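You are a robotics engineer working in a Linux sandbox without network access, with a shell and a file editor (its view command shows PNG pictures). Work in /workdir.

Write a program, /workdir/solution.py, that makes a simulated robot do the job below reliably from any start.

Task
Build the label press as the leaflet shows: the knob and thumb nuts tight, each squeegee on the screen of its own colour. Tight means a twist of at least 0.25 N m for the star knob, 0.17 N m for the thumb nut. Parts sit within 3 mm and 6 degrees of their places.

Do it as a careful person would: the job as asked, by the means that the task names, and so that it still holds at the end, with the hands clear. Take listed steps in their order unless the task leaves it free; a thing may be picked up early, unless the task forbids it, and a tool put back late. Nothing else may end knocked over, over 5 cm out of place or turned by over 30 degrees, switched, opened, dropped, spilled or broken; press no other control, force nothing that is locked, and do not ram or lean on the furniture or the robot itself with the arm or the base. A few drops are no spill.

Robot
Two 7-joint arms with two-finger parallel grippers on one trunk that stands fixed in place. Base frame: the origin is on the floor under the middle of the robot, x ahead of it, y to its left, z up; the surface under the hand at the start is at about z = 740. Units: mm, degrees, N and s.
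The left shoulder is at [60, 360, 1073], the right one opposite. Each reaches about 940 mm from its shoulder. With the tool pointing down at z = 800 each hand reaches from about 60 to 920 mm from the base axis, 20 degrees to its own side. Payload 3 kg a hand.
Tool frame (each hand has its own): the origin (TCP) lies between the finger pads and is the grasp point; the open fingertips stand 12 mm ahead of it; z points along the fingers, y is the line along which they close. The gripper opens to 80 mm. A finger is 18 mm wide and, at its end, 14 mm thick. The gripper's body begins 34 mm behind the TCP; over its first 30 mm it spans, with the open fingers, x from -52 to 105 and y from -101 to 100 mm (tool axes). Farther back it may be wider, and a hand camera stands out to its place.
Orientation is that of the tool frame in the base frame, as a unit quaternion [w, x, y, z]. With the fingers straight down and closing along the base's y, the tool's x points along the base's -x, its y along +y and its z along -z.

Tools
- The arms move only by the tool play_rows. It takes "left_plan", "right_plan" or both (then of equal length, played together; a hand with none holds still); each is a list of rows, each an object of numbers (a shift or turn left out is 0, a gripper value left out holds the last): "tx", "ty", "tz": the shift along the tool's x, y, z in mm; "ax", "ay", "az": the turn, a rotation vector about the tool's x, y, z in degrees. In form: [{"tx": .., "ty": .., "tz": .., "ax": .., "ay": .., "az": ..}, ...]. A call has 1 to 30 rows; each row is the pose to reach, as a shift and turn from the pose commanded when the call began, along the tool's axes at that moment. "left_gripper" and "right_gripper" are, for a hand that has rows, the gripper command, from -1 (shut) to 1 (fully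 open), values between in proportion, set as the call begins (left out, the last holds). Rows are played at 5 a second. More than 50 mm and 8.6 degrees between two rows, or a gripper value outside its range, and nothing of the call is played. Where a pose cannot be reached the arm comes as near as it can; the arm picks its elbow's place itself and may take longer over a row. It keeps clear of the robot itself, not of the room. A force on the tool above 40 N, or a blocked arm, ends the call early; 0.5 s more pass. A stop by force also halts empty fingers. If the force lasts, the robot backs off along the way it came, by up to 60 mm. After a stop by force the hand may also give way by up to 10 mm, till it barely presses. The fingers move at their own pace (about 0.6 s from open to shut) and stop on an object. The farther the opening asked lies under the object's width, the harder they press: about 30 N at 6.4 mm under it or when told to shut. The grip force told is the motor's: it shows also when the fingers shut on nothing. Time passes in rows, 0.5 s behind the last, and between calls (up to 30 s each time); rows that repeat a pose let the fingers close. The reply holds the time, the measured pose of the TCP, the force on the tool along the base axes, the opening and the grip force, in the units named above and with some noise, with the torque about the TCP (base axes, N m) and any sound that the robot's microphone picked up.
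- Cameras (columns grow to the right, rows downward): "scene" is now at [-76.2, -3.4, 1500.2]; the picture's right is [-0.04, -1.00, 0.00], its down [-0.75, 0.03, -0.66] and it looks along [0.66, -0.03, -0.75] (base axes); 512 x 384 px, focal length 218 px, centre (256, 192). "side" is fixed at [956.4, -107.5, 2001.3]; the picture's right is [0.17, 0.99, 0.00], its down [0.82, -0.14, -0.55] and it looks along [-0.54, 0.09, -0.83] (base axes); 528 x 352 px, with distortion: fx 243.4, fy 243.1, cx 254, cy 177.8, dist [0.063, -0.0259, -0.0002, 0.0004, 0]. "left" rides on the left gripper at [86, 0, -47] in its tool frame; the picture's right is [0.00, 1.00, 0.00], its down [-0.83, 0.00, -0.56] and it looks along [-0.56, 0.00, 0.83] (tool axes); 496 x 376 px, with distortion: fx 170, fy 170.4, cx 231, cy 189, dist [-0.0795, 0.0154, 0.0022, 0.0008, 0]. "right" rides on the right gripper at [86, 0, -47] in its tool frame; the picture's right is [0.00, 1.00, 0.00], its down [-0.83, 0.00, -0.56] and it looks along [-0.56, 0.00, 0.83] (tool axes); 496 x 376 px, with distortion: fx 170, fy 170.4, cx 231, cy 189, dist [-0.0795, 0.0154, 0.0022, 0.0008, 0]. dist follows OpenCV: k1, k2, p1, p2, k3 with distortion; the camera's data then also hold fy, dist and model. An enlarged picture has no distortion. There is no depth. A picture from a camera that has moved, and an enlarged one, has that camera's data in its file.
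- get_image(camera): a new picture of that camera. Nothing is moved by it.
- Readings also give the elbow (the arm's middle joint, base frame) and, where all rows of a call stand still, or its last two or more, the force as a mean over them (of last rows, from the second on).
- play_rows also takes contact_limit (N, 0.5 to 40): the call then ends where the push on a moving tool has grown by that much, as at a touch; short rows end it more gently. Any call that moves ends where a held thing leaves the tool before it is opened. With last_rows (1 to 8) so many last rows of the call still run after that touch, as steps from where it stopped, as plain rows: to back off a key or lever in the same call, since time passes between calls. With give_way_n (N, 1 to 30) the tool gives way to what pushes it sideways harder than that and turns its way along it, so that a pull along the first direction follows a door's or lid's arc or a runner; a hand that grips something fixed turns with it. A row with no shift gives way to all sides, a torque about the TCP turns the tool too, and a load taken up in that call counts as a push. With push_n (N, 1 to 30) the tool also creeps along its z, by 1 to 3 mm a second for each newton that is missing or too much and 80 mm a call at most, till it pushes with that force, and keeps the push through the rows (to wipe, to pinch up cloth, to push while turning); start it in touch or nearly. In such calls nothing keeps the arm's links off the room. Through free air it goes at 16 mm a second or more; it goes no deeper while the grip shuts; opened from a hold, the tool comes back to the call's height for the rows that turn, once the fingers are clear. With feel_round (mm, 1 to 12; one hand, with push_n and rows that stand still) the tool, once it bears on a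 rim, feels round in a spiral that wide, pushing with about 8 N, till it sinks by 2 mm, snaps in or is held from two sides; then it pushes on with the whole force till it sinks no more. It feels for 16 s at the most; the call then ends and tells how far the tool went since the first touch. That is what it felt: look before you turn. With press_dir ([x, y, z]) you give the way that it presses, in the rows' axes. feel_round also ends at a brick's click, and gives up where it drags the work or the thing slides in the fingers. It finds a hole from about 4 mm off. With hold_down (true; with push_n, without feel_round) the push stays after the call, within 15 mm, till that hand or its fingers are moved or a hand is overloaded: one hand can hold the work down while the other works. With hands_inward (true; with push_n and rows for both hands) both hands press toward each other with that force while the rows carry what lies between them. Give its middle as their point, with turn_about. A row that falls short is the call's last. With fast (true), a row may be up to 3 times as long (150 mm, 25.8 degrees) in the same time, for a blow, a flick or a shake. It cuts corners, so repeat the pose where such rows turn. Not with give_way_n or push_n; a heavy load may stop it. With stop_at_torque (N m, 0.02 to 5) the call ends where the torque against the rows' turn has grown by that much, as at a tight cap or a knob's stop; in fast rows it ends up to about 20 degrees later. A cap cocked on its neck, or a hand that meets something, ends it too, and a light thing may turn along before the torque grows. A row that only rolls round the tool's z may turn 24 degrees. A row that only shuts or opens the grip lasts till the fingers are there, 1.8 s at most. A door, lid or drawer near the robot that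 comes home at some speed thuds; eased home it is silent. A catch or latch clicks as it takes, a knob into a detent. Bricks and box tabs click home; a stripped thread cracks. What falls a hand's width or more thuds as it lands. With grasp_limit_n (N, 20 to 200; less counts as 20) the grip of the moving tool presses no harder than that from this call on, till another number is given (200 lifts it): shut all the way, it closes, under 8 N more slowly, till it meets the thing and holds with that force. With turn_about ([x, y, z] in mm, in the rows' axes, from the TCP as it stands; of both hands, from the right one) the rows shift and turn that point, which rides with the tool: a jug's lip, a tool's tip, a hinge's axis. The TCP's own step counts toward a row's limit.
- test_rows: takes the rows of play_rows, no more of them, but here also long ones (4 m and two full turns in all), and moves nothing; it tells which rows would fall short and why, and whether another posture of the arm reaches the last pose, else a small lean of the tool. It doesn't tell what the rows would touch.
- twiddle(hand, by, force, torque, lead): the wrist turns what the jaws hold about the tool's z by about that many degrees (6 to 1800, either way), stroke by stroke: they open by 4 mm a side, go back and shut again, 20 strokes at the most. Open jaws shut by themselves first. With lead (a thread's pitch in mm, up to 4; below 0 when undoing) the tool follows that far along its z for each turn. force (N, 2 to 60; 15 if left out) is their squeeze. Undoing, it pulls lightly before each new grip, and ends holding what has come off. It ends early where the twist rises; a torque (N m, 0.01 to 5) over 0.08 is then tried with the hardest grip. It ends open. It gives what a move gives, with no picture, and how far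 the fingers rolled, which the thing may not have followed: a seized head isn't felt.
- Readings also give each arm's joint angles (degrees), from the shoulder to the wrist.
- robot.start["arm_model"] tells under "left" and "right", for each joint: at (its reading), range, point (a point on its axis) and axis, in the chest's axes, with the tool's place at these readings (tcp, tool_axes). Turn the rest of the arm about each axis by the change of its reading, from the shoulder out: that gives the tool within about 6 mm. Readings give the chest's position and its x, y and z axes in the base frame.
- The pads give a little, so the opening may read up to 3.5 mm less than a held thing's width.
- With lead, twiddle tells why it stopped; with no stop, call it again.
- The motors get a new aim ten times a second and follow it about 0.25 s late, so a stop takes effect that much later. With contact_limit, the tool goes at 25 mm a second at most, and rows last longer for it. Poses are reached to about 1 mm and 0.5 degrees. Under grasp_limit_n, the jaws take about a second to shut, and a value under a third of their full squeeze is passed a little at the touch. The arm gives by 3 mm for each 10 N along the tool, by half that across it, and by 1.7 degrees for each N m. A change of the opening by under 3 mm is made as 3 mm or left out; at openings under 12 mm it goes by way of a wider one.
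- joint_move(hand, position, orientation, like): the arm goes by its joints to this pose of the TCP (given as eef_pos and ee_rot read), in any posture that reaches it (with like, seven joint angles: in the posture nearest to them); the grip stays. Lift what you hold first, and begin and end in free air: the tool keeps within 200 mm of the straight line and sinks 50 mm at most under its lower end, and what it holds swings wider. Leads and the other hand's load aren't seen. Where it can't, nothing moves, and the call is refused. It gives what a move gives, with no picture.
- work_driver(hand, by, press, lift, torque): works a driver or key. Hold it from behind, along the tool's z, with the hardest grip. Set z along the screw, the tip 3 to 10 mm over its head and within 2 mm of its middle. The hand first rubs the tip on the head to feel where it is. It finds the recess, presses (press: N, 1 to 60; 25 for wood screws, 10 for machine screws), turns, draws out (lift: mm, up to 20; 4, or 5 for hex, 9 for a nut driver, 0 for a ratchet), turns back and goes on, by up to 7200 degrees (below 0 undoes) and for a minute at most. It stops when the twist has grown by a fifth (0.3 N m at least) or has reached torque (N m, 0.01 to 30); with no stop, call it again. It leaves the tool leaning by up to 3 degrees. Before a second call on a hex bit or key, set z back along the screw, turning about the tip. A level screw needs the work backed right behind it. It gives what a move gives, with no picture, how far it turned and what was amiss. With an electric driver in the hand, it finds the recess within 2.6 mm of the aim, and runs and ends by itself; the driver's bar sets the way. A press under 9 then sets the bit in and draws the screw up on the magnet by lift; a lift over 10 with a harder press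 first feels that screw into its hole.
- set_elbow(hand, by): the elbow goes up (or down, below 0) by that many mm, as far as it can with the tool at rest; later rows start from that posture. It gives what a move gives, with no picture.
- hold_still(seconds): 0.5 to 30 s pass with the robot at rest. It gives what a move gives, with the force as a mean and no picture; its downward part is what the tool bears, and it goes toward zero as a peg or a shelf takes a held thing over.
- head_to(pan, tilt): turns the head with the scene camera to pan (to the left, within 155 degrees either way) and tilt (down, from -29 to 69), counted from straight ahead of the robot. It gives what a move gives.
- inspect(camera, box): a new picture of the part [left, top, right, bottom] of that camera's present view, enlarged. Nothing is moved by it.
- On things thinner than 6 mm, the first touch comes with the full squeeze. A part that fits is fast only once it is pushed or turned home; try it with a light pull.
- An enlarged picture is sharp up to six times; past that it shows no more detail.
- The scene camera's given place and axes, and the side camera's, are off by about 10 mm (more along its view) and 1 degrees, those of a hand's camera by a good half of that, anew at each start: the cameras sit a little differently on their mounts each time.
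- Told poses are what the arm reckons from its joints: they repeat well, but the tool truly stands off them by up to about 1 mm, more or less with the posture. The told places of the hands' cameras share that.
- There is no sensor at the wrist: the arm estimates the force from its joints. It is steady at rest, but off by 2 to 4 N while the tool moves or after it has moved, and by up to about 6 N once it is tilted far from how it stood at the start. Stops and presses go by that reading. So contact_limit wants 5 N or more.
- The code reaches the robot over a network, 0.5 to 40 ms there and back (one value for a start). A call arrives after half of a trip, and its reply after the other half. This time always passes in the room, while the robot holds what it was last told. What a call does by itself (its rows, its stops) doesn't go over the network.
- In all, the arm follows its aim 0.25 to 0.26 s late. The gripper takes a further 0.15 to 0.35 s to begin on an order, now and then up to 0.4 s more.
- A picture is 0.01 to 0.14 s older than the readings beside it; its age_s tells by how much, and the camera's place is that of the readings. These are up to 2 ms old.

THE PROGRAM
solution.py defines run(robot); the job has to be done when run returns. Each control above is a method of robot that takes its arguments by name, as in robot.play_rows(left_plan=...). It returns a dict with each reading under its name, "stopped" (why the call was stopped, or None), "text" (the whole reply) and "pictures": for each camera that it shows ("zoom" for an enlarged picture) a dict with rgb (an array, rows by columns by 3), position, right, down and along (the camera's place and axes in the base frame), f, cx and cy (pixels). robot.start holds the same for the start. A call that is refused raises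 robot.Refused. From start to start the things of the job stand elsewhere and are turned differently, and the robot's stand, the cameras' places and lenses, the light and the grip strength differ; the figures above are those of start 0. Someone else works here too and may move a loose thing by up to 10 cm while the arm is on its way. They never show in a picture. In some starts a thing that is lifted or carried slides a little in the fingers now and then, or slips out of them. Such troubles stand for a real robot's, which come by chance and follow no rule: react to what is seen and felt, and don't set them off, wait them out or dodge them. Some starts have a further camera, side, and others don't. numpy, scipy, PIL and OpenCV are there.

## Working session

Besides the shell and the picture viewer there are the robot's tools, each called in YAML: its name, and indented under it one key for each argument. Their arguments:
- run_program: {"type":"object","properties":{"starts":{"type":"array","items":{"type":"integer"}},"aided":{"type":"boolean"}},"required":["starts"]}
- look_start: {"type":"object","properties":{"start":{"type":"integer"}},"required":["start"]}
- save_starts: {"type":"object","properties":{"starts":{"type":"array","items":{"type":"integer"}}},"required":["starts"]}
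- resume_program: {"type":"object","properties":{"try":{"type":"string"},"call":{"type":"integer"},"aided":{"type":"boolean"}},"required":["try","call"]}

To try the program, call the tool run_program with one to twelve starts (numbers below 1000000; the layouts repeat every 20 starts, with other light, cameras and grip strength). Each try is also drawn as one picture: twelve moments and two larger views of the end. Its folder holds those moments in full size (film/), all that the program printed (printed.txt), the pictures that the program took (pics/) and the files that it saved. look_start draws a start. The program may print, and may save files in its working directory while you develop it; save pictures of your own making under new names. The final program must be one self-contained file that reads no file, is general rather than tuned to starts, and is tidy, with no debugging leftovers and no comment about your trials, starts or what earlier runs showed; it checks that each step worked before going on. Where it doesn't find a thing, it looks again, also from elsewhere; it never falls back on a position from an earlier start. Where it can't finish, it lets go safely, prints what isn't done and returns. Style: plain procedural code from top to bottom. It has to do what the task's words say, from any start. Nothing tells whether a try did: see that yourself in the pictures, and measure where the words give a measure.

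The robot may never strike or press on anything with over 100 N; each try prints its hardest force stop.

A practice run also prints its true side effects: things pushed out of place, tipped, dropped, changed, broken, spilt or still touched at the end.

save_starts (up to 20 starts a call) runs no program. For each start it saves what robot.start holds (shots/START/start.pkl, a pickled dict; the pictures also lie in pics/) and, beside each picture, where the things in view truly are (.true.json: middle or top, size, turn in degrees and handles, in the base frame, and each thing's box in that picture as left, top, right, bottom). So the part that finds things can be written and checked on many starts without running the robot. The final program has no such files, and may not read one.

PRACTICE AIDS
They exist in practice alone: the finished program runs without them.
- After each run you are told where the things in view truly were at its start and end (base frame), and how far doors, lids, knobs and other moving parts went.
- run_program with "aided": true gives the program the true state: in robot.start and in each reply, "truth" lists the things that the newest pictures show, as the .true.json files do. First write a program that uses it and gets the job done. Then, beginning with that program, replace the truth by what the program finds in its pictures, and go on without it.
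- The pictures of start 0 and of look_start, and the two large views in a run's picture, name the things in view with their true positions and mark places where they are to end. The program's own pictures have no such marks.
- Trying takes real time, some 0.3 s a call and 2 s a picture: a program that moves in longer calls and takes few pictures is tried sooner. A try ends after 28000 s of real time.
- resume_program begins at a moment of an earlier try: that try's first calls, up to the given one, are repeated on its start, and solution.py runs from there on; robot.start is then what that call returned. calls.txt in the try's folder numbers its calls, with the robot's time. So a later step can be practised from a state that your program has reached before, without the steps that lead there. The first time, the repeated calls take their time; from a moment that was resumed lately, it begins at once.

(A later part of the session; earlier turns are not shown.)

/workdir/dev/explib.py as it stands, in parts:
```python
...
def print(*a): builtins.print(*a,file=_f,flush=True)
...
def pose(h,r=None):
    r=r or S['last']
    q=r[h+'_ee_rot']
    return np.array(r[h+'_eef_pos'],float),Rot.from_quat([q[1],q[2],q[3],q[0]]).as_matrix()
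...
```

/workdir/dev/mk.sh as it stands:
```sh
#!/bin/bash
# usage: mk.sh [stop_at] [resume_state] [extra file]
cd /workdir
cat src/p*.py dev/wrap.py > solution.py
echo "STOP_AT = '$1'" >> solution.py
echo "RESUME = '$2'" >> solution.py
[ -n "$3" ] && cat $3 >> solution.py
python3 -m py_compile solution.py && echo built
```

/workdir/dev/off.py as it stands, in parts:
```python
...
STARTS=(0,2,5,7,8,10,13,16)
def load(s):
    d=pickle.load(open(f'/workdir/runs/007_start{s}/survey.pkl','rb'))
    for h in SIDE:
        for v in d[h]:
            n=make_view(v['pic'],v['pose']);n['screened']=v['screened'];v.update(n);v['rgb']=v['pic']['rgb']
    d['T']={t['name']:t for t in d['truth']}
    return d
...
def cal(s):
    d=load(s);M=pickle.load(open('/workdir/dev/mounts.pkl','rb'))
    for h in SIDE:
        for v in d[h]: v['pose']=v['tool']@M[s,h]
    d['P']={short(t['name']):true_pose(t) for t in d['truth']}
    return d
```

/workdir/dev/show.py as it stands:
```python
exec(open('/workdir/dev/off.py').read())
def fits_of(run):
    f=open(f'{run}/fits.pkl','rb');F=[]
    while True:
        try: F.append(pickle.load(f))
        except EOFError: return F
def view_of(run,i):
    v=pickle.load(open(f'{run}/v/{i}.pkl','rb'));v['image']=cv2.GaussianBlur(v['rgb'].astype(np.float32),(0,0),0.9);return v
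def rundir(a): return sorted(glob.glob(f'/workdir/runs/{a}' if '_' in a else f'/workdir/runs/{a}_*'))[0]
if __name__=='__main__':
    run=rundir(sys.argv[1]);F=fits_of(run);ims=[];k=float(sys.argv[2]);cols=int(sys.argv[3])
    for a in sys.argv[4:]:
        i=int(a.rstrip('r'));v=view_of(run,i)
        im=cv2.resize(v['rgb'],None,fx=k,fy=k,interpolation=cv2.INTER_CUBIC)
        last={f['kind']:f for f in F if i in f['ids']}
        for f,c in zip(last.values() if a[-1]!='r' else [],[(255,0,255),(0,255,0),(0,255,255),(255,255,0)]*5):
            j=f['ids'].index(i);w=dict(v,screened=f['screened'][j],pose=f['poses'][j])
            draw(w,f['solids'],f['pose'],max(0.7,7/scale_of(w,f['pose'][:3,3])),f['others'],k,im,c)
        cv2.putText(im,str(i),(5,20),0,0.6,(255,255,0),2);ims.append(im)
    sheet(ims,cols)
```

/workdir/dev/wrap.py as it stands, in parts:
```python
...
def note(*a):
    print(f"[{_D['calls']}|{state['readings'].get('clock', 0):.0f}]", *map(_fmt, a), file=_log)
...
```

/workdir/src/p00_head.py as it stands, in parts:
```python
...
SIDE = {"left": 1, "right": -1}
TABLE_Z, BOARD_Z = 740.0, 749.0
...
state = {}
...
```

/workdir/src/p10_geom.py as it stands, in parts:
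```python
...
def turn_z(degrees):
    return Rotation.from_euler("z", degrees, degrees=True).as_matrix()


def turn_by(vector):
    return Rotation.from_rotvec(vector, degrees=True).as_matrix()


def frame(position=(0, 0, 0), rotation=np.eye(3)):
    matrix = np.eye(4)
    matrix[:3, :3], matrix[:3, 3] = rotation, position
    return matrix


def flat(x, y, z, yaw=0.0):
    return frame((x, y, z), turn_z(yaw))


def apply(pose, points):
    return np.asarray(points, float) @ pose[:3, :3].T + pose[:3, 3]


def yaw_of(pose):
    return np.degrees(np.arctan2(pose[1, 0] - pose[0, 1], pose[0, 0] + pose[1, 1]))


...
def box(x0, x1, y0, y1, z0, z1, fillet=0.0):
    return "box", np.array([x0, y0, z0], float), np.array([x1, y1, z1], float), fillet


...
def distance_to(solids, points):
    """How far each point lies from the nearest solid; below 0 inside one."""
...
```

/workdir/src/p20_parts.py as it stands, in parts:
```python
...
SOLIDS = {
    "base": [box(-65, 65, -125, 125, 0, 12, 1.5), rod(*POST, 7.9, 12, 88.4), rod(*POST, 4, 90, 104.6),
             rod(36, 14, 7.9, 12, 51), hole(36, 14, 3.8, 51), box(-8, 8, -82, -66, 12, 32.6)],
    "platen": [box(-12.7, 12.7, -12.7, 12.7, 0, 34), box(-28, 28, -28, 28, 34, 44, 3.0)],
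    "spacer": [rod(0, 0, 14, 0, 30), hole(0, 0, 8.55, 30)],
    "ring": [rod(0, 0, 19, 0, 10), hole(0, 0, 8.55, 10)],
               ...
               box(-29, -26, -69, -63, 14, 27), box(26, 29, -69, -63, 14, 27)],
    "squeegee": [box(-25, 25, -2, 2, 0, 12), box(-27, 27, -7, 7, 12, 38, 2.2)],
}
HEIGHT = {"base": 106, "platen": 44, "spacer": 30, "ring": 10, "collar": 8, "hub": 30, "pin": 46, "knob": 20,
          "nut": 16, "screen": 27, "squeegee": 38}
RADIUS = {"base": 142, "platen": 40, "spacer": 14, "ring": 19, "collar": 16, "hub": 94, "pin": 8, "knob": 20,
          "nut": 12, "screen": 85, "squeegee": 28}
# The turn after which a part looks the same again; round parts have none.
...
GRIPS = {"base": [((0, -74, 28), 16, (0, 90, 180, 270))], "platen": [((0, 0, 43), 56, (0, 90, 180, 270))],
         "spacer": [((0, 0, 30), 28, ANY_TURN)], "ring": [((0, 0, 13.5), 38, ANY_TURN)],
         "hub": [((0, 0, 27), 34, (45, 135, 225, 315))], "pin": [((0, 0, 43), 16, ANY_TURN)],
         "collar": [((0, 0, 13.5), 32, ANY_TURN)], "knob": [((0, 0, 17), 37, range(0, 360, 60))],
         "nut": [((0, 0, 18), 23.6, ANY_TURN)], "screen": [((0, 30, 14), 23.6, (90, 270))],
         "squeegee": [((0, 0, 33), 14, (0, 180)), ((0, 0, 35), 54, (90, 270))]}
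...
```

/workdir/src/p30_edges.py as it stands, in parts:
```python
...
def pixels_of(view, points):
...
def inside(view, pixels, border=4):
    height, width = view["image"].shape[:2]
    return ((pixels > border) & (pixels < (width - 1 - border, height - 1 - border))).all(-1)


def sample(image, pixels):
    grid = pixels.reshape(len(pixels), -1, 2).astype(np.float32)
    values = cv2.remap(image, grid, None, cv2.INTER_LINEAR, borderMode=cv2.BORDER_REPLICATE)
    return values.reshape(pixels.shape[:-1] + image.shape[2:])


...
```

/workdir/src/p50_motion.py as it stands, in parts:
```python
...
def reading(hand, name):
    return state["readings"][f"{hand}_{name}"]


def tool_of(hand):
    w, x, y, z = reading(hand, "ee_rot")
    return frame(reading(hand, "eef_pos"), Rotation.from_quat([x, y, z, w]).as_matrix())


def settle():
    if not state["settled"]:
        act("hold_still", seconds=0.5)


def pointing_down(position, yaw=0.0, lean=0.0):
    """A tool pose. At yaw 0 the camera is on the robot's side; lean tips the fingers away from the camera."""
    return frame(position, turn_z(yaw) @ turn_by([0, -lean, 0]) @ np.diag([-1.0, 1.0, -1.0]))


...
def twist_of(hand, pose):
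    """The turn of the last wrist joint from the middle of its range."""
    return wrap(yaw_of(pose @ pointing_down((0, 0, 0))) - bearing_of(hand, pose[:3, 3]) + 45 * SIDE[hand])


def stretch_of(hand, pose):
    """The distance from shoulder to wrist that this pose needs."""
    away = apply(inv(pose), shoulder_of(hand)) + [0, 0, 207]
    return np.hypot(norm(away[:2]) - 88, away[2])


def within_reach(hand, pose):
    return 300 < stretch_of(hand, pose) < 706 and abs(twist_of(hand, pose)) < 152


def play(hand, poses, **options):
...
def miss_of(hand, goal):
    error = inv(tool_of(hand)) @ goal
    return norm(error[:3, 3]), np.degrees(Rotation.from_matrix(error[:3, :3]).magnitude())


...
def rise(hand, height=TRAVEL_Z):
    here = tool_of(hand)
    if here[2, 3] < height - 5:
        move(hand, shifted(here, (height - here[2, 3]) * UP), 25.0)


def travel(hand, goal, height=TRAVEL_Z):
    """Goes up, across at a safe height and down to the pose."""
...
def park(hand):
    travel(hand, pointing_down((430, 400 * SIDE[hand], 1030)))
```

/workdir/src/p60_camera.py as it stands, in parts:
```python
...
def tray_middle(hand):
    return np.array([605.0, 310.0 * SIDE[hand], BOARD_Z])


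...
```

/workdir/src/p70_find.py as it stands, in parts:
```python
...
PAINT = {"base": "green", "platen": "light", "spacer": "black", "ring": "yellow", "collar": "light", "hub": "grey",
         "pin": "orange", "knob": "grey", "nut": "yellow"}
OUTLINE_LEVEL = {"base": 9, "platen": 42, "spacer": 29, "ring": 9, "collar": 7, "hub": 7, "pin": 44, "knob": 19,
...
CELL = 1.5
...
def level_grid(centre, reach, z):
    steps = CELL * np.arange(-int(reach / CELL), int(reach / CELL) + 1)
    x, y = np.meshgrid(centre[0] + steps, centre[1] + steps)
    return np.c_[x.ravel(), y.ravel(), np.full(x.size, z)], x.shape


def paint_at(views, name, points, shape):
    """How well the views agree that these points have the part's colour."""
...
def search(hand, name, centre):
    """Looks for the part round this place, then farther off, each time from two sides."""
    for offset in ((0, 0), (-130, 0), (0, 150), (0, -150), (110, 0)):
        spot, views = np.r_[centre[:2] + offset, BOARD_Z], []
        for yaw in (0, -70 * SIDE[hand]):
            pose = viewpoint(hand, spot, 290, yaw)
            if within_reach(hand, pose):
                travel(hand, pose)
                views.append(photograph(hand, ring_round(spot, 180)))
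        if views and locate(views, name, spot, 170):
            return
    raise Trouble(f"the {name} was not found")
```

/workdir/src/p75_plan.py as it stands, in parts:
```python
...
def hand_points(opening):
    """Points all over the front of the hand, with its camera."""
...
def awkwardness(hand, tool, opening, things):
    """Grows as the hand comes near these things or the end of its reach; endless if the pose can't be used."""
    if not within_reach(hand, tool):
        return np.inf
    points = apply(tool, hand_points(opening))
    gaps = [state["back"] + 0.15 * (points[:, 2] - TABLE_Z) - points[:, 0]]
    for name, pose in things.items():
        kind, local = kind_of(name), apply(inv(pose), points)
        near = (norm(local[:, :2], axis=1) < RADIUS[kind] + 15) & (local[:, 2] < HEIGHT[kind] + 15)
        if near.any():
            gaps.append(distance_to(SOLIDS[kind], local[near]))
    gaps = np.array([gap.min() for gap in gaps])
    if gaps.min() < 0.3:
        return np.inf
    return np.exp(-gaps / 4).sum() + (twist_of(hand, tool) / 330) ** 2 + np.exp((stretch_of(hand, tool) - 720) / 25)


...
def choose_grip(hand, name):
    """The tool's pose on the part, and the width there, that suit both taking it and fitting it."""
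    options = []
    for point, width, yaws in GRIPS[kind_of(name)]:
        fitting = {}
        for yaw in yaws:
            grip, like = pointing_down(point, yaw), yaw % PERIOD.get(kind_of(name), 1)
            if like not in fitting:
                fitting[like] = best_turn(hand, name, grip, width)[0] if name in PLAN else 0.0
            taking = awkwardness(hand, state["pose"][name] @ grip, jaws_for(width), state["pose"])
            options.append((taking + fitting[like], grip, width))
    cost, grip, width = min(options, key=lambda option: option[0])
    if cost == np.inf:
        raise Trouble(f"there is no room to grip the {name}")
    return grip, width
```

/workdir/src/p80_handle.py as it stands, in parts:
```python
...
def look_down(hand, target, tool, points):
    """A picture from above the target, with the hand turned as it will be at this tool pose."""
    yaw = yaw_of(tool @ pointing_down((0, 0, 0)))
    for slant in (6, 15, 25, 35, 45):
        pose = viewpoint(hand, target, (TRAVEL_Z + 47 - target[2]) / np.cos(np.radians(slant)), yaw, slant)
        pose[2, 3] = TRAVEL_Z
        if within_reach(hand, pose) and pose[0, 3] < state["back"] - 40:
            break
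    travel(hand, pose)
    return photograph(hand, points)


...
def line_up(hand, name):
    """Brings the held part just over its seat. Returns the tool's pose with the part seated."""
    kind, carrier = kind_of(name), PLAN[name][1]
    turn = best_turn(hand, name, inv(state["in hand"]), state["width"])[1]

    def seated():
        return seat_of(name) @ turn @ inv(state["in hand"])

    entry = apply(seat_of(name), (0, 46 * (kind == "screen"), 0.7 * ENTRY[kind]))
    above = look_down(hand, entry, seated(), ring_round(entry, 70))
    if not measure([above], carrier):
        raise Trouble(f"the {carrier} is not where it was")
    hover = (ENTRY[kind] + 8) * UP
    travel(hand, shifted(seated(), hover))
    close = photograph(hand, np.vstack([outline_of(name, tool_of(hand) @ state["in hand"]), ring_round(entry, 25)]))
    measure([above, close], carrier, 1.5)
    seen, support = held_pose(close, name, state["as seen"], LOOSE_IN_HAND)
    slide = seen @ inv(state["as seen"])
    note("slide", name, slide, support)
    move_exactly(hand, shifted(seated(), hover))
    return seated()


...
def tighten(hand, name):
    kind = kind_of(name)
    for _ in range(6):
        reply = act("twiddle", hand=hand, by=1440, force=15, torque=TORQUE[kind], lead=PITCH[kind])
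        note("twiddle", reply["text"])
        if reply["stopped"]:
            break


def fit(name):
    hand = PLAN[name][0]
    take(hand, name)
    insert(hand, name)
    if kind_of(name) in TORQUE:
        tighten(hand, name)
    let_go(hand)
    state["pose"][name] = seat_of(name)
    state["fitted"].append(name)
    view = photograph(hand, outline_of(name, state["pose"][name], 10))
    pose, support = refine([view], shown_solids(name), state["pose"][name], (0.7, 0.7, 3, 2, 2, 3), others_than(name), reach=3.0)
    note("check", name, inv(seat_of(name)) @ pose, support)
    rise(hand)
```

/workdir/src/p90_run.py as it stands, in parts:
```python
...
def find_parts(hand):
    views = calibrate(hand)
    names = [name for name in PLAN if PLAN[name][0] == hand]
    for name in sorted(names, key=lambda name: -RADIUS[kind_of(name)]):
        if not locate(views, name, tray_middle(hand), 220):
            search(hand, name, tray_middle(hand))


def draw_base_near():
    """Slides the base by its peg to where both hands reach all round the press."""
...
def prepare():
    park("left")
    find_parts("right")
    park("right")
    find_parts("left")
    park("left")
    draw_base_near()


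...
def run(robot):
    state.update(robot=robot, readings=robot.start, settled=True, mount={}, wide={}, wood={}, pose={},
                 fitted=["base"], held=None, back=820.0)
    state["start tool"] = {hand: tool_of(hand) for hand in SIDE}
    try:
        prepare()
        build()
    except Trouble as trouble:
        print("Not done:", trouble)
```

View /workdir/dev/m.png

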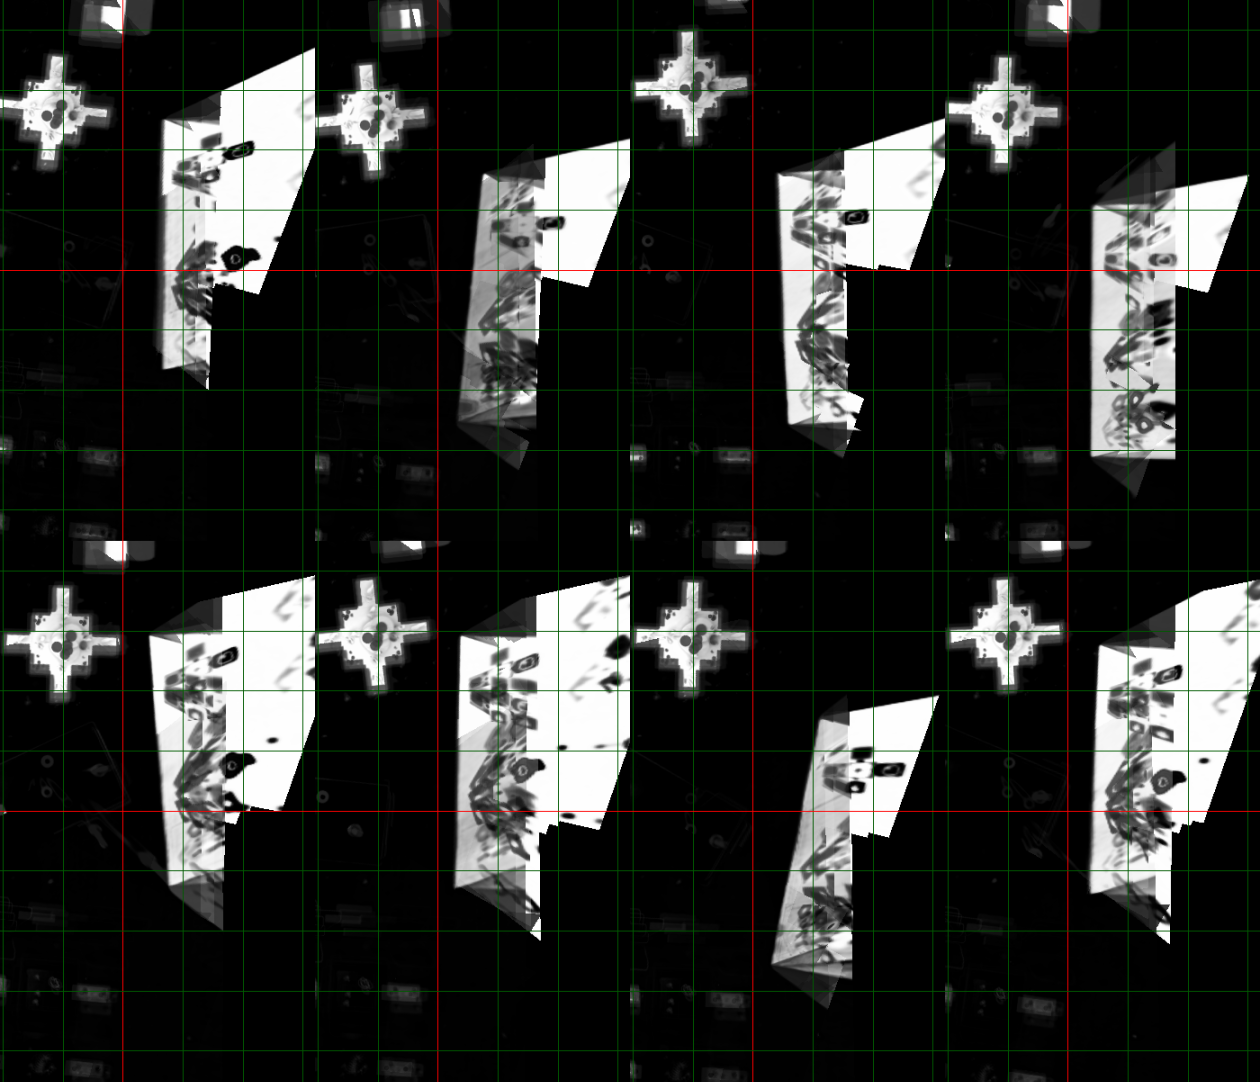

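View /workdir/dev/m2.png

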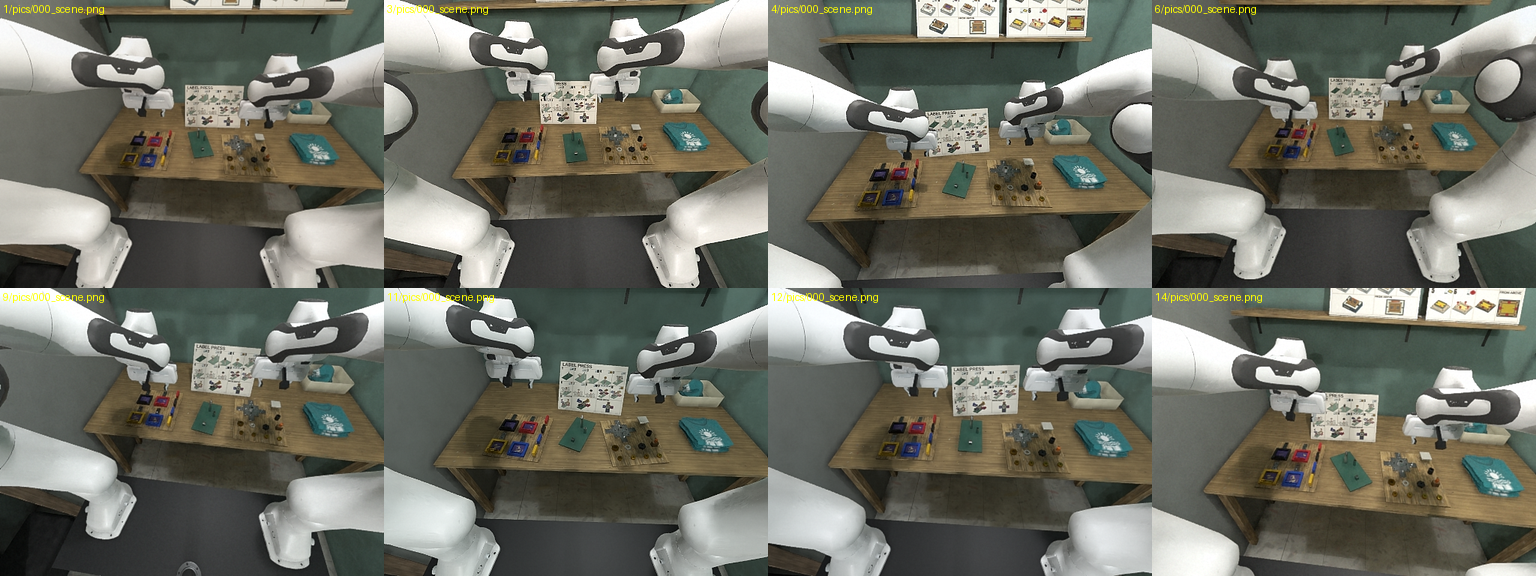

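```bash
cd /workdir && cat >> src/p70_find.py <<'E'


def locate_leaflet(views):
    """Finds the foot of the standing leaflet, the longest straight edge of white, so that the hands keep off it."""
    points, shape = level_grid((800, 0), 480, TABLE_Z + 2)
    white = cv2.erode(paint_at(views, "leaflet", points, shape).astype(np.float32), np.ones((3, 9))) > 0.3
    fronts = points[np.flatnonzero(white & ~np.roll(white, 1, axis=1))] - (4 * CELL, 0, 0)
    fronts, best = fronts[fronts[:, 0] > 700], []
    for yaw in np.arange(-30, 30, 0.5):
        local = fronts @ turn_z(yaw)
        counts, ends = np.histogram(local[:, 0], np.arange(500, 1200, 2.0))
        line = local[np.abs(local[:, 0] - ends[counts.argmax()] - 1) < 4]
        if len(line) > max(len(best), 100):
            best, middle = line, np.percentile(line, (1, 99), axis=0).mean(0)
            state["pose"]["leaflet"] = flat(*(turn_z(yaw) @ middle)[:2], TABLE_Z, yaw)
E
sed -i 's/"pin": "orange", "knob": "grey", "nut": "yellow"}/"pin": "orange", "knob": "grey", "nut": "yellow", "leaflet": "light"}/' src/p70_find.py
cd dev; cat > t5.py <<'E'
exec(open('/workdir/dev/off.py').read())
for s in STARTS:
    d=cal(s);state['pose']={};state['wood']={}
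    V=[]
    for h in SIDE:
        state['wood'][h]=np.median([np.median(np.log(v['image']+8).reshape(-1,3),0) for v in d[h][:6]],0)
        for v in d[h]: v['hand']=h
        V+=d[h][:6]
    t=time.time();locate_leaflet(V);L=state['pose'].get('leaflet')
    if L is None: print(s,None);continue
    out=[]
    for lean in range(5,60,5):
        a,b=np.meshgrid(np.arange(-200,200,1.),np.arange(5,100,1.))
        P=apply(L,np.dstack([b*np.sin(np.radians(lean)),a,b*np.cos(np.radians(lean))]))
        G=[]
        for v in d['right'][:6]+d['right'][8:]:
            u=pixels_of(v,P);g=np.log(sample(v['image'],u).mean(2));G.append(np.where(inside(v,u),g,np.nan))
        out.append(np.nanmean(np.abs(np.array(G[:6])-G[6])))
    print(s,L[:3,3].round(),yaw_of(L).round(1),round(time.time()-t,1),np.round(out,3))
E
python3 t5.py 2>&1 | grep -v Warn
```

```text
0 [866. -44. 740.] -0.5 1.3 [0.117 0.104 0.094 0.092 0.1   0.111 0.123 0.136 0.148 0.161 0.174]
2 [855.  28. 740.] 5.0 1.2 [0.225 0.215 0.207 0.201 0.198 0.207 0.222 0.239 0.255 0.272 0.289]
5 [849.  49. 740.] -3.0 1.3 [0.168 0.148 0.126 0.104 0.081 0.075 0.095 0.114 0.13  0.145 0.162]
7 [839. 100. 740.] 0.5 1.2 [0.104 0.084 0.065 0.048 0.048 0.067 0.085 0.101 0.116 0.129 0.143]
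8 [859. -84. 740.] -5.0 1.2 [0.218 0.196 0.173 0.152 0.151 0.179 0.2   0.219 0.236 0.252 0.267]
10 [833. -83. 740.] 0.5 1.2 [0.187 0.165 0.145 0.126 0.118 0.142 0.172 0.198 0.222 0.244 0.262]
13 [872.  50. 740.] 11.0 1.2 [0.095 0.086 0.081 0.083 0.094 0.107 0.12  0.132 0.143 0.155 0.166]
16 [843. -70. 740.] 1.5 1.3 [0.177 0.153 0.13  0.109 0.095 0.108 0.139 0.165 0.189 0.211 0.234]
```

```bash
cd /workdir && python3 - <<'E'
p='src/p20_parts.py';s=open(p).read()
s=s.replace('''box(-27, 27, -7, 7, 12, 38, 2.2)],
''','''box(-27, 27, -7, 7, 12, 38, 2.2)],
    "leaflet": [box(0.36 * z, 150, -215, 215, z, z + 20) for z in range(0, 280, 20)],
''')
s=s.replace('"screen": 27, "squeegee": 38}','"screen": 27, "squeegee": 38, "leaflet": 280}').replace('"screen": 85, "squeegee": 28}','"screen": 85, "squeegee": 28, "leaflet": 265}')
s=s.replace('''"screen": [((0, 30, 14), 23.6, (90, 270))],''','''
         "screen": [((0, 30, 14), 23.6, (90, 270)), ((39, -16, 16), 12, (90, 270)), ((-39, -16, 16), 12, (90, 270))],''').replace('ANY_TURN)], \n','ANY_TURN)],\n')
open(p,'w').write(s)
p='src/p75_plan.py';s=open(p).read()
s=s.replace('''    points = apply(tool, hand_points(opening))
    gaps = [state["back"] + 0.15 * (points[:, 2] - TABLE_Z) - points[:, 0]]
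''','''    points, gaps = apply(tool, hand_points(opening)), [99.0]
''').replace('gaps.append(distance_to(SOLIDS[kind], local[near]))','gaps.append(distance_to(SOLIDS[kind], local[near]).min())').replace('''    gaps = np.array([gap.min() for gap in gaps])
    if gaps.min() < 0.3:
        return np.inf
    return np.exp(-gaps / 4).sum() + (twist_of(hand, tool) / 330) ** 2 + np.exp((stretch_of(hand, tool) - 720) / 25)
''','''    if min(gaps) < 0.3:
        return np.inf
    strain = (twist_of(hand, tool) / 330) ** 2 + np.exp((stretch_of(hand, tool) - 720) / 25)
    return np.exp(-np.array(gaps) / 4).sum() + strain


def free_to_turn(hand, tool):
    """Whether the hand reaches this pose and can turn round there without touching the leaflet."""
    leaflet = state["pose"].get("leaflet", flat(1e4, 0, 0))
    return within_reach(hand, tool) and distance_to(SOLIDS["leaflet"], apply(inv(leaflet) @ tool, [(0, 0, -45)])) > 108
''').replace('options.append((taking + fitting[like], grip, width))','options.append((taking + fitting[like] + abs(point[0]) / 20, grip, width))')
open(p,'w').write(s)
p='src/p80_handle.py';s=open(p).read()
s=s.replace('if within_reach(hand, pose) and pose[0, 3] < state["back"] - 40:','if free_to_turn(hand, pose):')
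open(p,'w').write(s)
p='src/p70_find.py';s=open(p).read()
s=s.replace('if within_reach(hand, pose):','if free_to_turn(hand, pose):')
open(p,'w').write(s)
p='src/p90_run.py';s=open(p).read()
s=s.replace('''            search(hand, name, tray_middle(hand))
''','''            search(hand, name, tray_middle(hand))
    park(hand)
    return views
''').replace('''    find_parts("right")
    park("right")
    find_parts("left")
    park("left")
''','''    locate_leaflet(find_parts("right") + find_parts("left"))
''').replace(', back=820.0','')
open(p,'w').write(s)
p='src/p80_handle.py';s=open(p).read()
s=s.replace('''note("twiddle", reply["text"])''','''note("twiddle", reply["text"].split("head pan")[1].splitlines()[1:], tool_of(hand)[:3, 3], reading(hand, "torque"))''')
open(p,'w').write(s)
E
echo 'pass' > /tmp/x.py; dev/mk.sh "" /workdir/runs/009_start0/state_308.pkl
```

```text
built
```

resume_program:
  try: "009_start0"
  call: 308
  aided: true

```text
start 0: the program ran to its end; ended at 657 s after 57 calls; force stops 0; side effects: press screen yellow is still touched; picture: runs/011_start0/film.png
truly, at the start (base frame, mm): press base middle [660.0, -7.0, 793.0], turned -72.0 degrees; label platen middle [737.0, -408.0, 771.0], turned -85.0 degrees; spacer tube middle [648.0, -425.0, 764.0], turned -85.0 degrees; brass ring middle [544.0, -213.0, 754.0], turned -85.0 degrees; white collar middle [550.0, -283.0, 753.0], turned -85.0 degrees; cross hub middle [677.0, -267.0, 764.0], turned -85.0 degrees; lock pin middle [568.0, -432.0, 774.0], turned -85.0 degrees; black label screen middle [693.0, 423.0, 762.0], turned -84.0 degrees; black label squeegee middle [674.0, 206.0, 769.0], turned 6.0 degrees; red label screen middle [706.0, 306.0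, 762.0], turned -84.0 degrees; red label squeegee middle [753.0, 215.0, 769.0], turned 6.0 degrees; yellow label screen middle [528.0, 405.0, 762.0], turned -84.0 degrees; yellow label squeegee middle [515.0, 188.0, 769.0], turned 6.0 degrees; blue label screen middle [541.0, 288.0, 762.0], turned -84.0 degrees; blue label squeegee middle [594.0, 197.0, 769.0], turned 6.0 degrees; star knob middle [552.0, -358.0, 759.0], turned -85.0 degrees
truly, at the end (base frame, mm): press base middle [535.0, -18.0, 793.0], turned -86.0 degrees; label platen middle [462.0, -23.0, 775.0], turned 4.0 degrees; spacer tube middle [585.0, -15.0, 768.0], turned -50.0 degrees; white collar middle [586.0, -15.0, 827.0], turned -86.0 degrees; cross hub middle [586.0, -15.0, 808.0], turned -86.0 degrees; lock pin middle [552.0, -52.0, 796.0], turned -49.0 degrees; black label screen middle [693.0, 423.0, 762.0], turned -84.0 degrees; black label squeegee middle [674.0, 206.0, 769.0], turned 6.0 degrees; red label screen middle [592.0, -110.0, 814.0], turned 3.0 degrees; red label squeegee middle [753.0, 215.0, 769.0], turned 6.0 degrees; yellow label screen middle [596.0, -21.0, 900.0], turned 94.0 degrees; yellow label squeegee middle [515.0, 188.0, 769.0], turned 6.0 degrees; blue label screen middle [541.0, 288.0, 762.0], turned -84.0 degrees; blue label squeegee middle [594.0, 197.0, 769.0], turned 6.0 degrees; star knob middle [585.0, -15.0, 841.0], turned -69.0 degrees; thumb nut middle [473.0, -225.0, 757.0], turned -85.0 degrees
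Not done: the hub is not where it was
```

```bash
cd /workdir && cut -c1-220 runs/011_start0/log.txt; cd dev;  python3 show.py 011 1.05 3 1 2 3 4 5 6 9 10
```

```text
[308|583] == state red screen
[313|592]    fit screen [1] sup 0.83 d <0.26 0.05 -0.15 | -0.00 0.00 -0.20> at [706.04 305.75 748.17] -83.90
[317|595]    fit screen [2] sup 0.77 d <-0.26 -0.26 -0.06 | -0.04 0.01 0.25> at [705.76 305.98 748.12] -83.60
[317|595]    fit screen [1, 2] sup 0.79 d <0.10 0.14 0.07 | -0.01 0.01 -0.07> at [705.9  305.89 748.18] -83.70
[324|604]    fit screen [3] sup 0.78 d <-0.34 -0.02 -0.48 | 0.08 -0.10 0.09> at [705.53 305.54 748.13] -83.90
[324|604]    fit screen [3] sup 0.78 d <-0.14 0.03 0.09 | 0.16 -0.05 0.01> at [705.37 305.54 748.07] -83.90
[329|612]    fit hub [4] sup 0.90 d <-1.30 -0.12 -0.61 | -0.01 0.01 -0.57> at [585.91 -14.83 792.5 ] -86.40
[333|615]    fit hub [4, 5] sup 0.91 d <-0.05 0.12 -0.62 | -0.00 -0.00 -0.01> at [586.02 -14.78 791.87] -86.40
[333|615]    fit screen [5] sup 0.63 d <-0.37 -0.24 0.38 | 0.00 -0.17 -0.24> at [ 591.99 -111.24  828.73] 4.00
[333|615] slide red screen <-0.37 -0.24 0.38 | 0.00 -0.17 -0.24> 0.63
[337|622] insert red screen False [ 0.6  -0.49  0.1 ] [-1.  1.  4.]
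[341|627]    fit screen [6] sup 0.61 d <0.33 -0.25 -0.19 | -0.17 -0.77 -0.16> at [ 592.43 -110.8   799.78] 3.50
[341|627] check red screen <0.33 -0.25 -0.19 | -0.17 -0.77 -0.16> 0.61
[342|628] == state yellow screen
[346|634]    fit screen [7] sup 0.95 d <0.09 -0.30 -0.02 | -0.00 0.00 -0.00> at [528.13 405.1  748.51] -83.70
[350|637]    fit screen [8] sup 0.79 d <0.32 -0.34 -0.43 | -0.02 -0.00 0.14> at [527.83 404.75 748.08] -83.60
[350|637]    fit screen [7, 8] sup 0.84 d <-0.11 0.01 -0.08 | -0.01 -0.00 -0.00> at [527.82 404.85 748.  ] -83.60
[359|647]    fit screen [9] sup 0.76 d <-0.14 0.28 0.06 | -0.04 -0.04 0.01> at [527.96 405.09 747.85] -83.60
[359|647]    fit screen [9] sup 0.76 d <0.02 -0.08 -0.04 | -0.08 -0.08 0.00> at [527.96 405.03 747.85] -83.60
[365|657]    fit hub [10] sup 0.00 d <-0.00 0.00 0.00 | 0.00 0.00 0.00> at [586.02 -14.78 791.87] -86.40
[365|657] end; cpu 2.12 pics 10
```

View /workdir/dev/m.png

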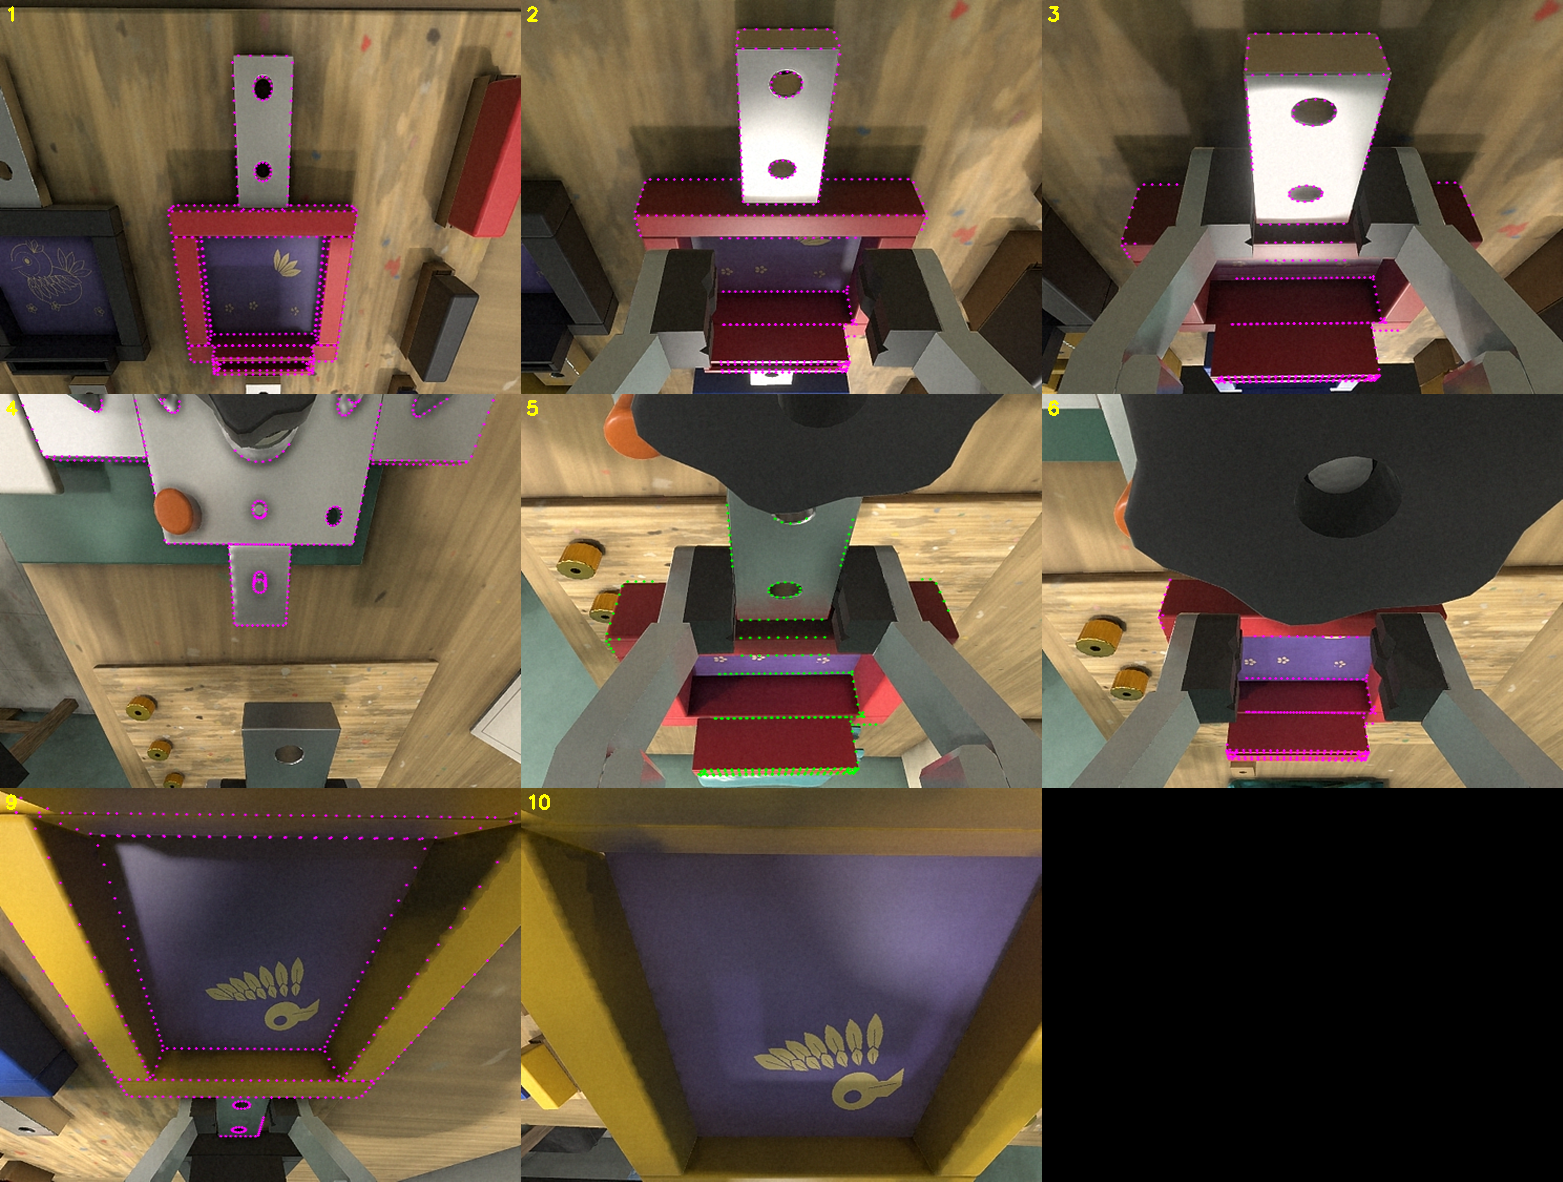

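```bash
cd /workdir && cat > /tmp/x.py <<'E'
def build():
    park("right")
    print(state["robot"].start.get("arm_model",{}).get("left"))
    travel("left", pointing_down((585, 53, 900), 50))
    for yaw in (60, 70, 80, 90, 100, 110, 120, 130):
        g = pointing_down((585, 53, 900), yaw)
        o = inv(tool_of("left")) @ g
        r = play("left", [tool_of("left") @ frame(o[:3,3], turn_by(0.5*Rotation.from_matrix(o[:3,:3]).as_rotvec(degrees=True))), g]) if miss_of("left", g)[1] < 16 else None
        settle()
        note(yaw, twist_of("left", g), miss_of("left", g), reading("left", "joint angles"), reading("left", "elbow"), r and r["stopped"])
E
dev/mk.sh "" /workdir/runs/009_start0/state_308.pkl /tmp/x.py; python3 -c "
import pickle;d=pickle.load(open('/workdir/shots/0/start.pkl','rb'));print(d['arm_model']['left'])"
```

```text
built
{'at': [6.02, -10.87, 5.51, 131.32, 1.2, 59.5, 10.79], 'range': [[-164.0, 164.0], [-99.0, 99.0], [-164.0, 164.0], [6.0, 174.0], [-164.0, 164.0], [-33.0, 179.0], [-209.0, 119.0]], 'point': [[60.0, 360.0, 0.0], [60.0, 360.0, 0.0], [0.8, 366.2, 310.3], [80.1, 349.9, 325.8], [445.9, 278.3, 202.0], [445.9, 278.3, 202.0], [532.4, 261.7, 95.0]], 'axis': [[0.0, 0.0, -1.0], [0.1048, 0.9945, 0.0], [0.1875, -0.0198, -0.9821], [0.1981, 0.98, 0.0181], [-0.8463, 0.1617, 0.5075], [0.1877, 0.9822, 0.0001], [-0.0001, -0.0001, 1.0]], 'slides': [False, False, False, False, False, False, False], 'tcp': [532.4, 261.8, -5.0], 'tool_axes': [[-1.0, 0.0004, -0.0001], [0.0004, 1.0, 0.0001], [0.0001, 0.0001, -1.0]]}
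```

resume_program:
  try: "009_start0"
  call: 308

```text
start 0: the program ran to its end; ended at 603 s after 18 calls; force stops 0; side effects: none; picture: runs/012_start0/film.png
truly, at the start (base frame, mm): press base middle [660.0, -7.0, 793.0], turned -72.0 degrees; label platen middle [737.0, -408.0, 771.0], turned -85.0 degrees; spacer tube middle [648.0, -425.0, 764.0], turned -85.0 degrees; brass ring middle [544.0, -213.0, 754.0], turned -85.0 degrees; white collar middle [550.0, -283.0, 753.0], turned -85.0 degrees; cross hub middle [677.0, -267.0, 764.0], turned -85.0 degrees; lock pin middle [568.0, -432.0, 774.0], turned -85.0 degrees; black label screen middle [693.0, 423.0, 762.0], turned -84.0 degrees; black label squeegee middle [674.0, 206.0, 769.0], turned 6.0 degrees; red label screen middle [706.0, 306.0, 762.0], turned -84.0 degrees; red label squeegee middle [753.0, 215.0, 769.0], turned 6.0 degrees; yellow label screen middle [528.0, 405.0, 762.0], turned -84.0 degrees; yellow label squeegee middle [515.0, 188.0, 769.0], turned 6.0 degrees; blue label screen middle [541.0, 288.0, 762.0], turned -84.0 degrees; blue label squeegee middle [594.0, 197.0, 769.0], turned 6.0 degrees; star knob middle [552.0, -358.0, 759.0], turned -85.0 degrees
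truly, at the end (base frame, mm): press base middle [535.0, -18.0, 793.0], turned -86.0 degrees; label platen middle [462.0, -23.0, 775.0], turned 4.0 degrees; spacer tube middle [585.0, -15.0, 768.0], turned -50.0 degrees; white collar middle [586.0, -15.0, 827.0], turned -86.0 degrees; cross hub middle [586.0, -15.0, 808.0], turned -86.0 degrees; lock pin middle [552.0, -52.0, 796.0], turned -49.0 degrees; black label screen middle [693.0, 423.0, 762.0], turned -84.0 degrees; black label squeegee middle [674.0, 206.0, 769.0], turned 6.0 degrees; red label screen middle [706.0, 306.0, 762.0], turned -84.0 degrees; red label squeegee middle [753.0, 215.0, 769.0], turned 6.0 degrees; yellow label screen middle [528.0, 405.0, 762.0], turned -84.0 degrees; yellow label squeegee middle [515.0, 188.0, 769.0], turned 6.0 degrees; blue label screen middle [541.0, 288.0, 762.0], turned -84.0 degrees; blue label squeegee middle [594.0, 197.0, 769.0], turned 6.0 degrees; star knob middle [585.0, -15.0, 841.0], turned -69.0 degrees; thumb nut middle [473.0, -225.0, 757.0], turned -85.0 degrees
{'at': [6.02, -10.87, 5.51, 131.32, 1.2, 59.5, 10.79], 'range': [[-164.0, 164.0], [-99.0, 99.0], [-164.0, 164.0], [6.0, 174.0], [-164.0, 164.0], [-33.0, 179.0], [-209.0, 119.0]], 'point': [[60.0, 360.0, 0.0], [60.0, 360.0, 0.0], [0.8, 366.2, 310.3], [80.1, 349.9, 325.8], [445.9, 278.3, 202.0], [445.9, 278.3, 202.0], [532.4, 261.7, 95.0]], 'axis': [[0.0, 0.0, -1.0], [0.1048, 0.9945, 0.0], [0.1875, -0.0198, -0.9821], [0.1981, 0.98, 0.0181], [-0.8463, 0.1617, 0.5075], [0.1877, 0.9822, 0.0001], [-0.0001, -0.0001, 1.0]], 'slides': [False, False, False, False, False, False, False], 'tcp': [532.4, 261.8, -5.0], 'tool_axes': [[-1.0, 0.0004, -0.0001], [0.0004, 1.0, 0.0001], [0.0001, 0.0001, -1.0]]}
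```

```bash
cd /workdir && cut -c1-220 runs/012_start0/log.txt
```

```text
[312|589] 60 135.32 [1.2 0.1] [ 30.1  22.7   0.1 114.5   0.   42.8  90.1] [ 231.   260.  1332.9] None
[314|591] 70 145.32 [0.14 0.05] [ 31.8  22.8  -1.5 114.4   0.9  42.8  99.7] [ 230.1  256.9 1331.9] None
[316|593] 80 155.32 [0.1  0.18] [ 33.3  22.8  -3.1 114.4   1.8  42.8 109.1] [ 228.1  254.9 1332. ] None
[318|595] 90 165.32 [0.24 0.14] [ 34.9  22.8  -4.7 114.4   2.7  42.9 118.6] [ 227.  252. 1332.] None
[320|596] 100 175.32 [0.3  0.42] [ 58.   26.  -29.2 113.6  17.9  45.  118.3] [ 202.1  209.  1325. ] None
[322|598] 110 -174.68 [0.71 0.51] [ 76.6  33.9 -49.6 112.5  33.5  49.2 119.2] [ 172.1  160.1 1305.1] None
[324|600] 120 -164.68 [0.65 0.36] [ 88.1  46.1 -65.  111.1  50.8  57.7 118.8] [ 143.   111.1 1267. ] None
[326|603] 130 -154.68 [0.3  0.26] [ 96.4  81.1 -89.  108.   81.6  86.5 118.7] [ 107.    39.8 1120. ] None
[326|603] end; cpu 0.04 pics 0
```

```bash
cd /workdir && python3 - <<'E'
p='src/p20_parts.py';s=open(p).read()
s=s.replace('((0, 30, 14), 23.6, (90, 270))','((0, 30, 14), 23.6, (270,))')
open(p,'w').write(s)
p='src/p50_motion.py';s=open(p).read()
s=s.replace('+ 45 * SIDE[hand])','+ 28 * SIDE[hand])').replace('abs(twist_of(hand, pose)) < 152','abs(twist_of(hand, pose)) < 168').replace('The turn of the last wrist joint from the middle of its range.','How far the hand is turned from the middle of its range.')
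open(p,'w').write(s)
p='src/p75_plan.py';s=open(p).read()
s=s.replace('(twist_of(hand, tool) / 330) ** 2','(twist_of(hand, tool) / 190) ** 4')
open(p,'w').write(s)
p='src/p80_handle.py';s=open(p).read()
s=s.replace('''    state["fitted"].append(name)
''','''    state["fitted"].append(name)
    rise(hand)
''').replace('''support)
    rise(hand)
''','''support)
''')
open(p,'w').write(s)
E
dev/mk.sh "" /workdir/runs/009_start0/state_308.pkl
```

```text
built
```

resume_program:
  try: "009_start0"
  call: 308
  aided: true

```text
start 0: the program ran to its end; ended at 1715 s after 312 calls; force stops 0; side effects: press squeegee red is still touched; picture: runs/013_start0/film.png
truly, at the start (base frame, mm): press base middle [660.0, -7.0, 793.0], turned -72.0 degrees; label platen middle [737.0, -408.0, 771.0], turned -85.0 degrees; spacer tube middle [648.0, -425.0, 764.0], turned -85.0 degrees; brass ring middle [544.0, -213.0, 754.0], turned -85.0 degrees; white collar middle [550.0, -283.0, 753.0], turned -85.0 degrees; cross hub middle [677.0, -267.0, 764.0], turned -85.0 degrees; lock pin middle [568.0, -432.0, 774.0], turned -85.0 degrees; black label screen middle [693.0, 423.0, 762.0], turned -84.0 degrees; black label squeegee middle [674.0, 206.0, 769.0], turned 6.0 degrees; red label screen middle [706.0, 306.0, 762.0], turned -84.0 degrees; red label squeegee middle [753.0, 215.0, 769.0], turned 6.0 degrees; yellow label screen middle [528.0, 405.0, 762.0], turned -84.0 degrees; yellow label squeegee middle [515.0, 188.0, 769.0], turned 6.0 degrees; blue label screen middle [541.0, 288.0, 762.0], turned -84.0 degrees; blue label squeegee middle [594.0, 197.0, 769.0], turned 6.0 degrees; star knob middle [552.0, -358.0, 759.0], turned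 -85.0 degrees
truly, at the end (base frame, mm): press base middle [535.0, -18.0, 793.0], turned -86.0 degrees; label platen middle [461.0, -23.0, 775.0], turned 4.0 degrees; spacer tube middle [584.0, -16.0, 768.0], turned -50.0 degrees; white collar middle [585.0, -15.0, 827.0], turned -86.0 degrees; cross hub middle [585.0, -15.0, 808.0], turned -87.0 degrees; lock pin middle [552.0, -52.0, 796.0], turned -49.0 degrees; black label screen middle [490.0, -21.0, 814.0], turned -87.0 degrees; black label squeegee middle [674.0, 206.0, 769.0], turned 6.0 degrees; red label screen middle [591.0, -110.0, 814.0], turned 3.0 degrees; red label squeegee middle [694.0, 3.0, 887.0], turned 5.0 degrees; yellow label screen middle [681.0, -10.0, 814.0], turned 93.0 degrees; yellow label squeegee middle [515.0, 188.0, 769.0], turned 6.0 degrees; blue label screen middle [581.0, 80.0, 814.0], turned -177.0 degrees; blue label squeegee middle [594.0, 197.0, 769.0], turned 6.0 degrees; star knob middle [585.0, -15.0, 841.0], turned -69.0 degrees; thumb nut middle [589.0, -79.0, 819.0], turned -61.0 degrees
Not done: the left hand did not get to where it was sent (None)
```

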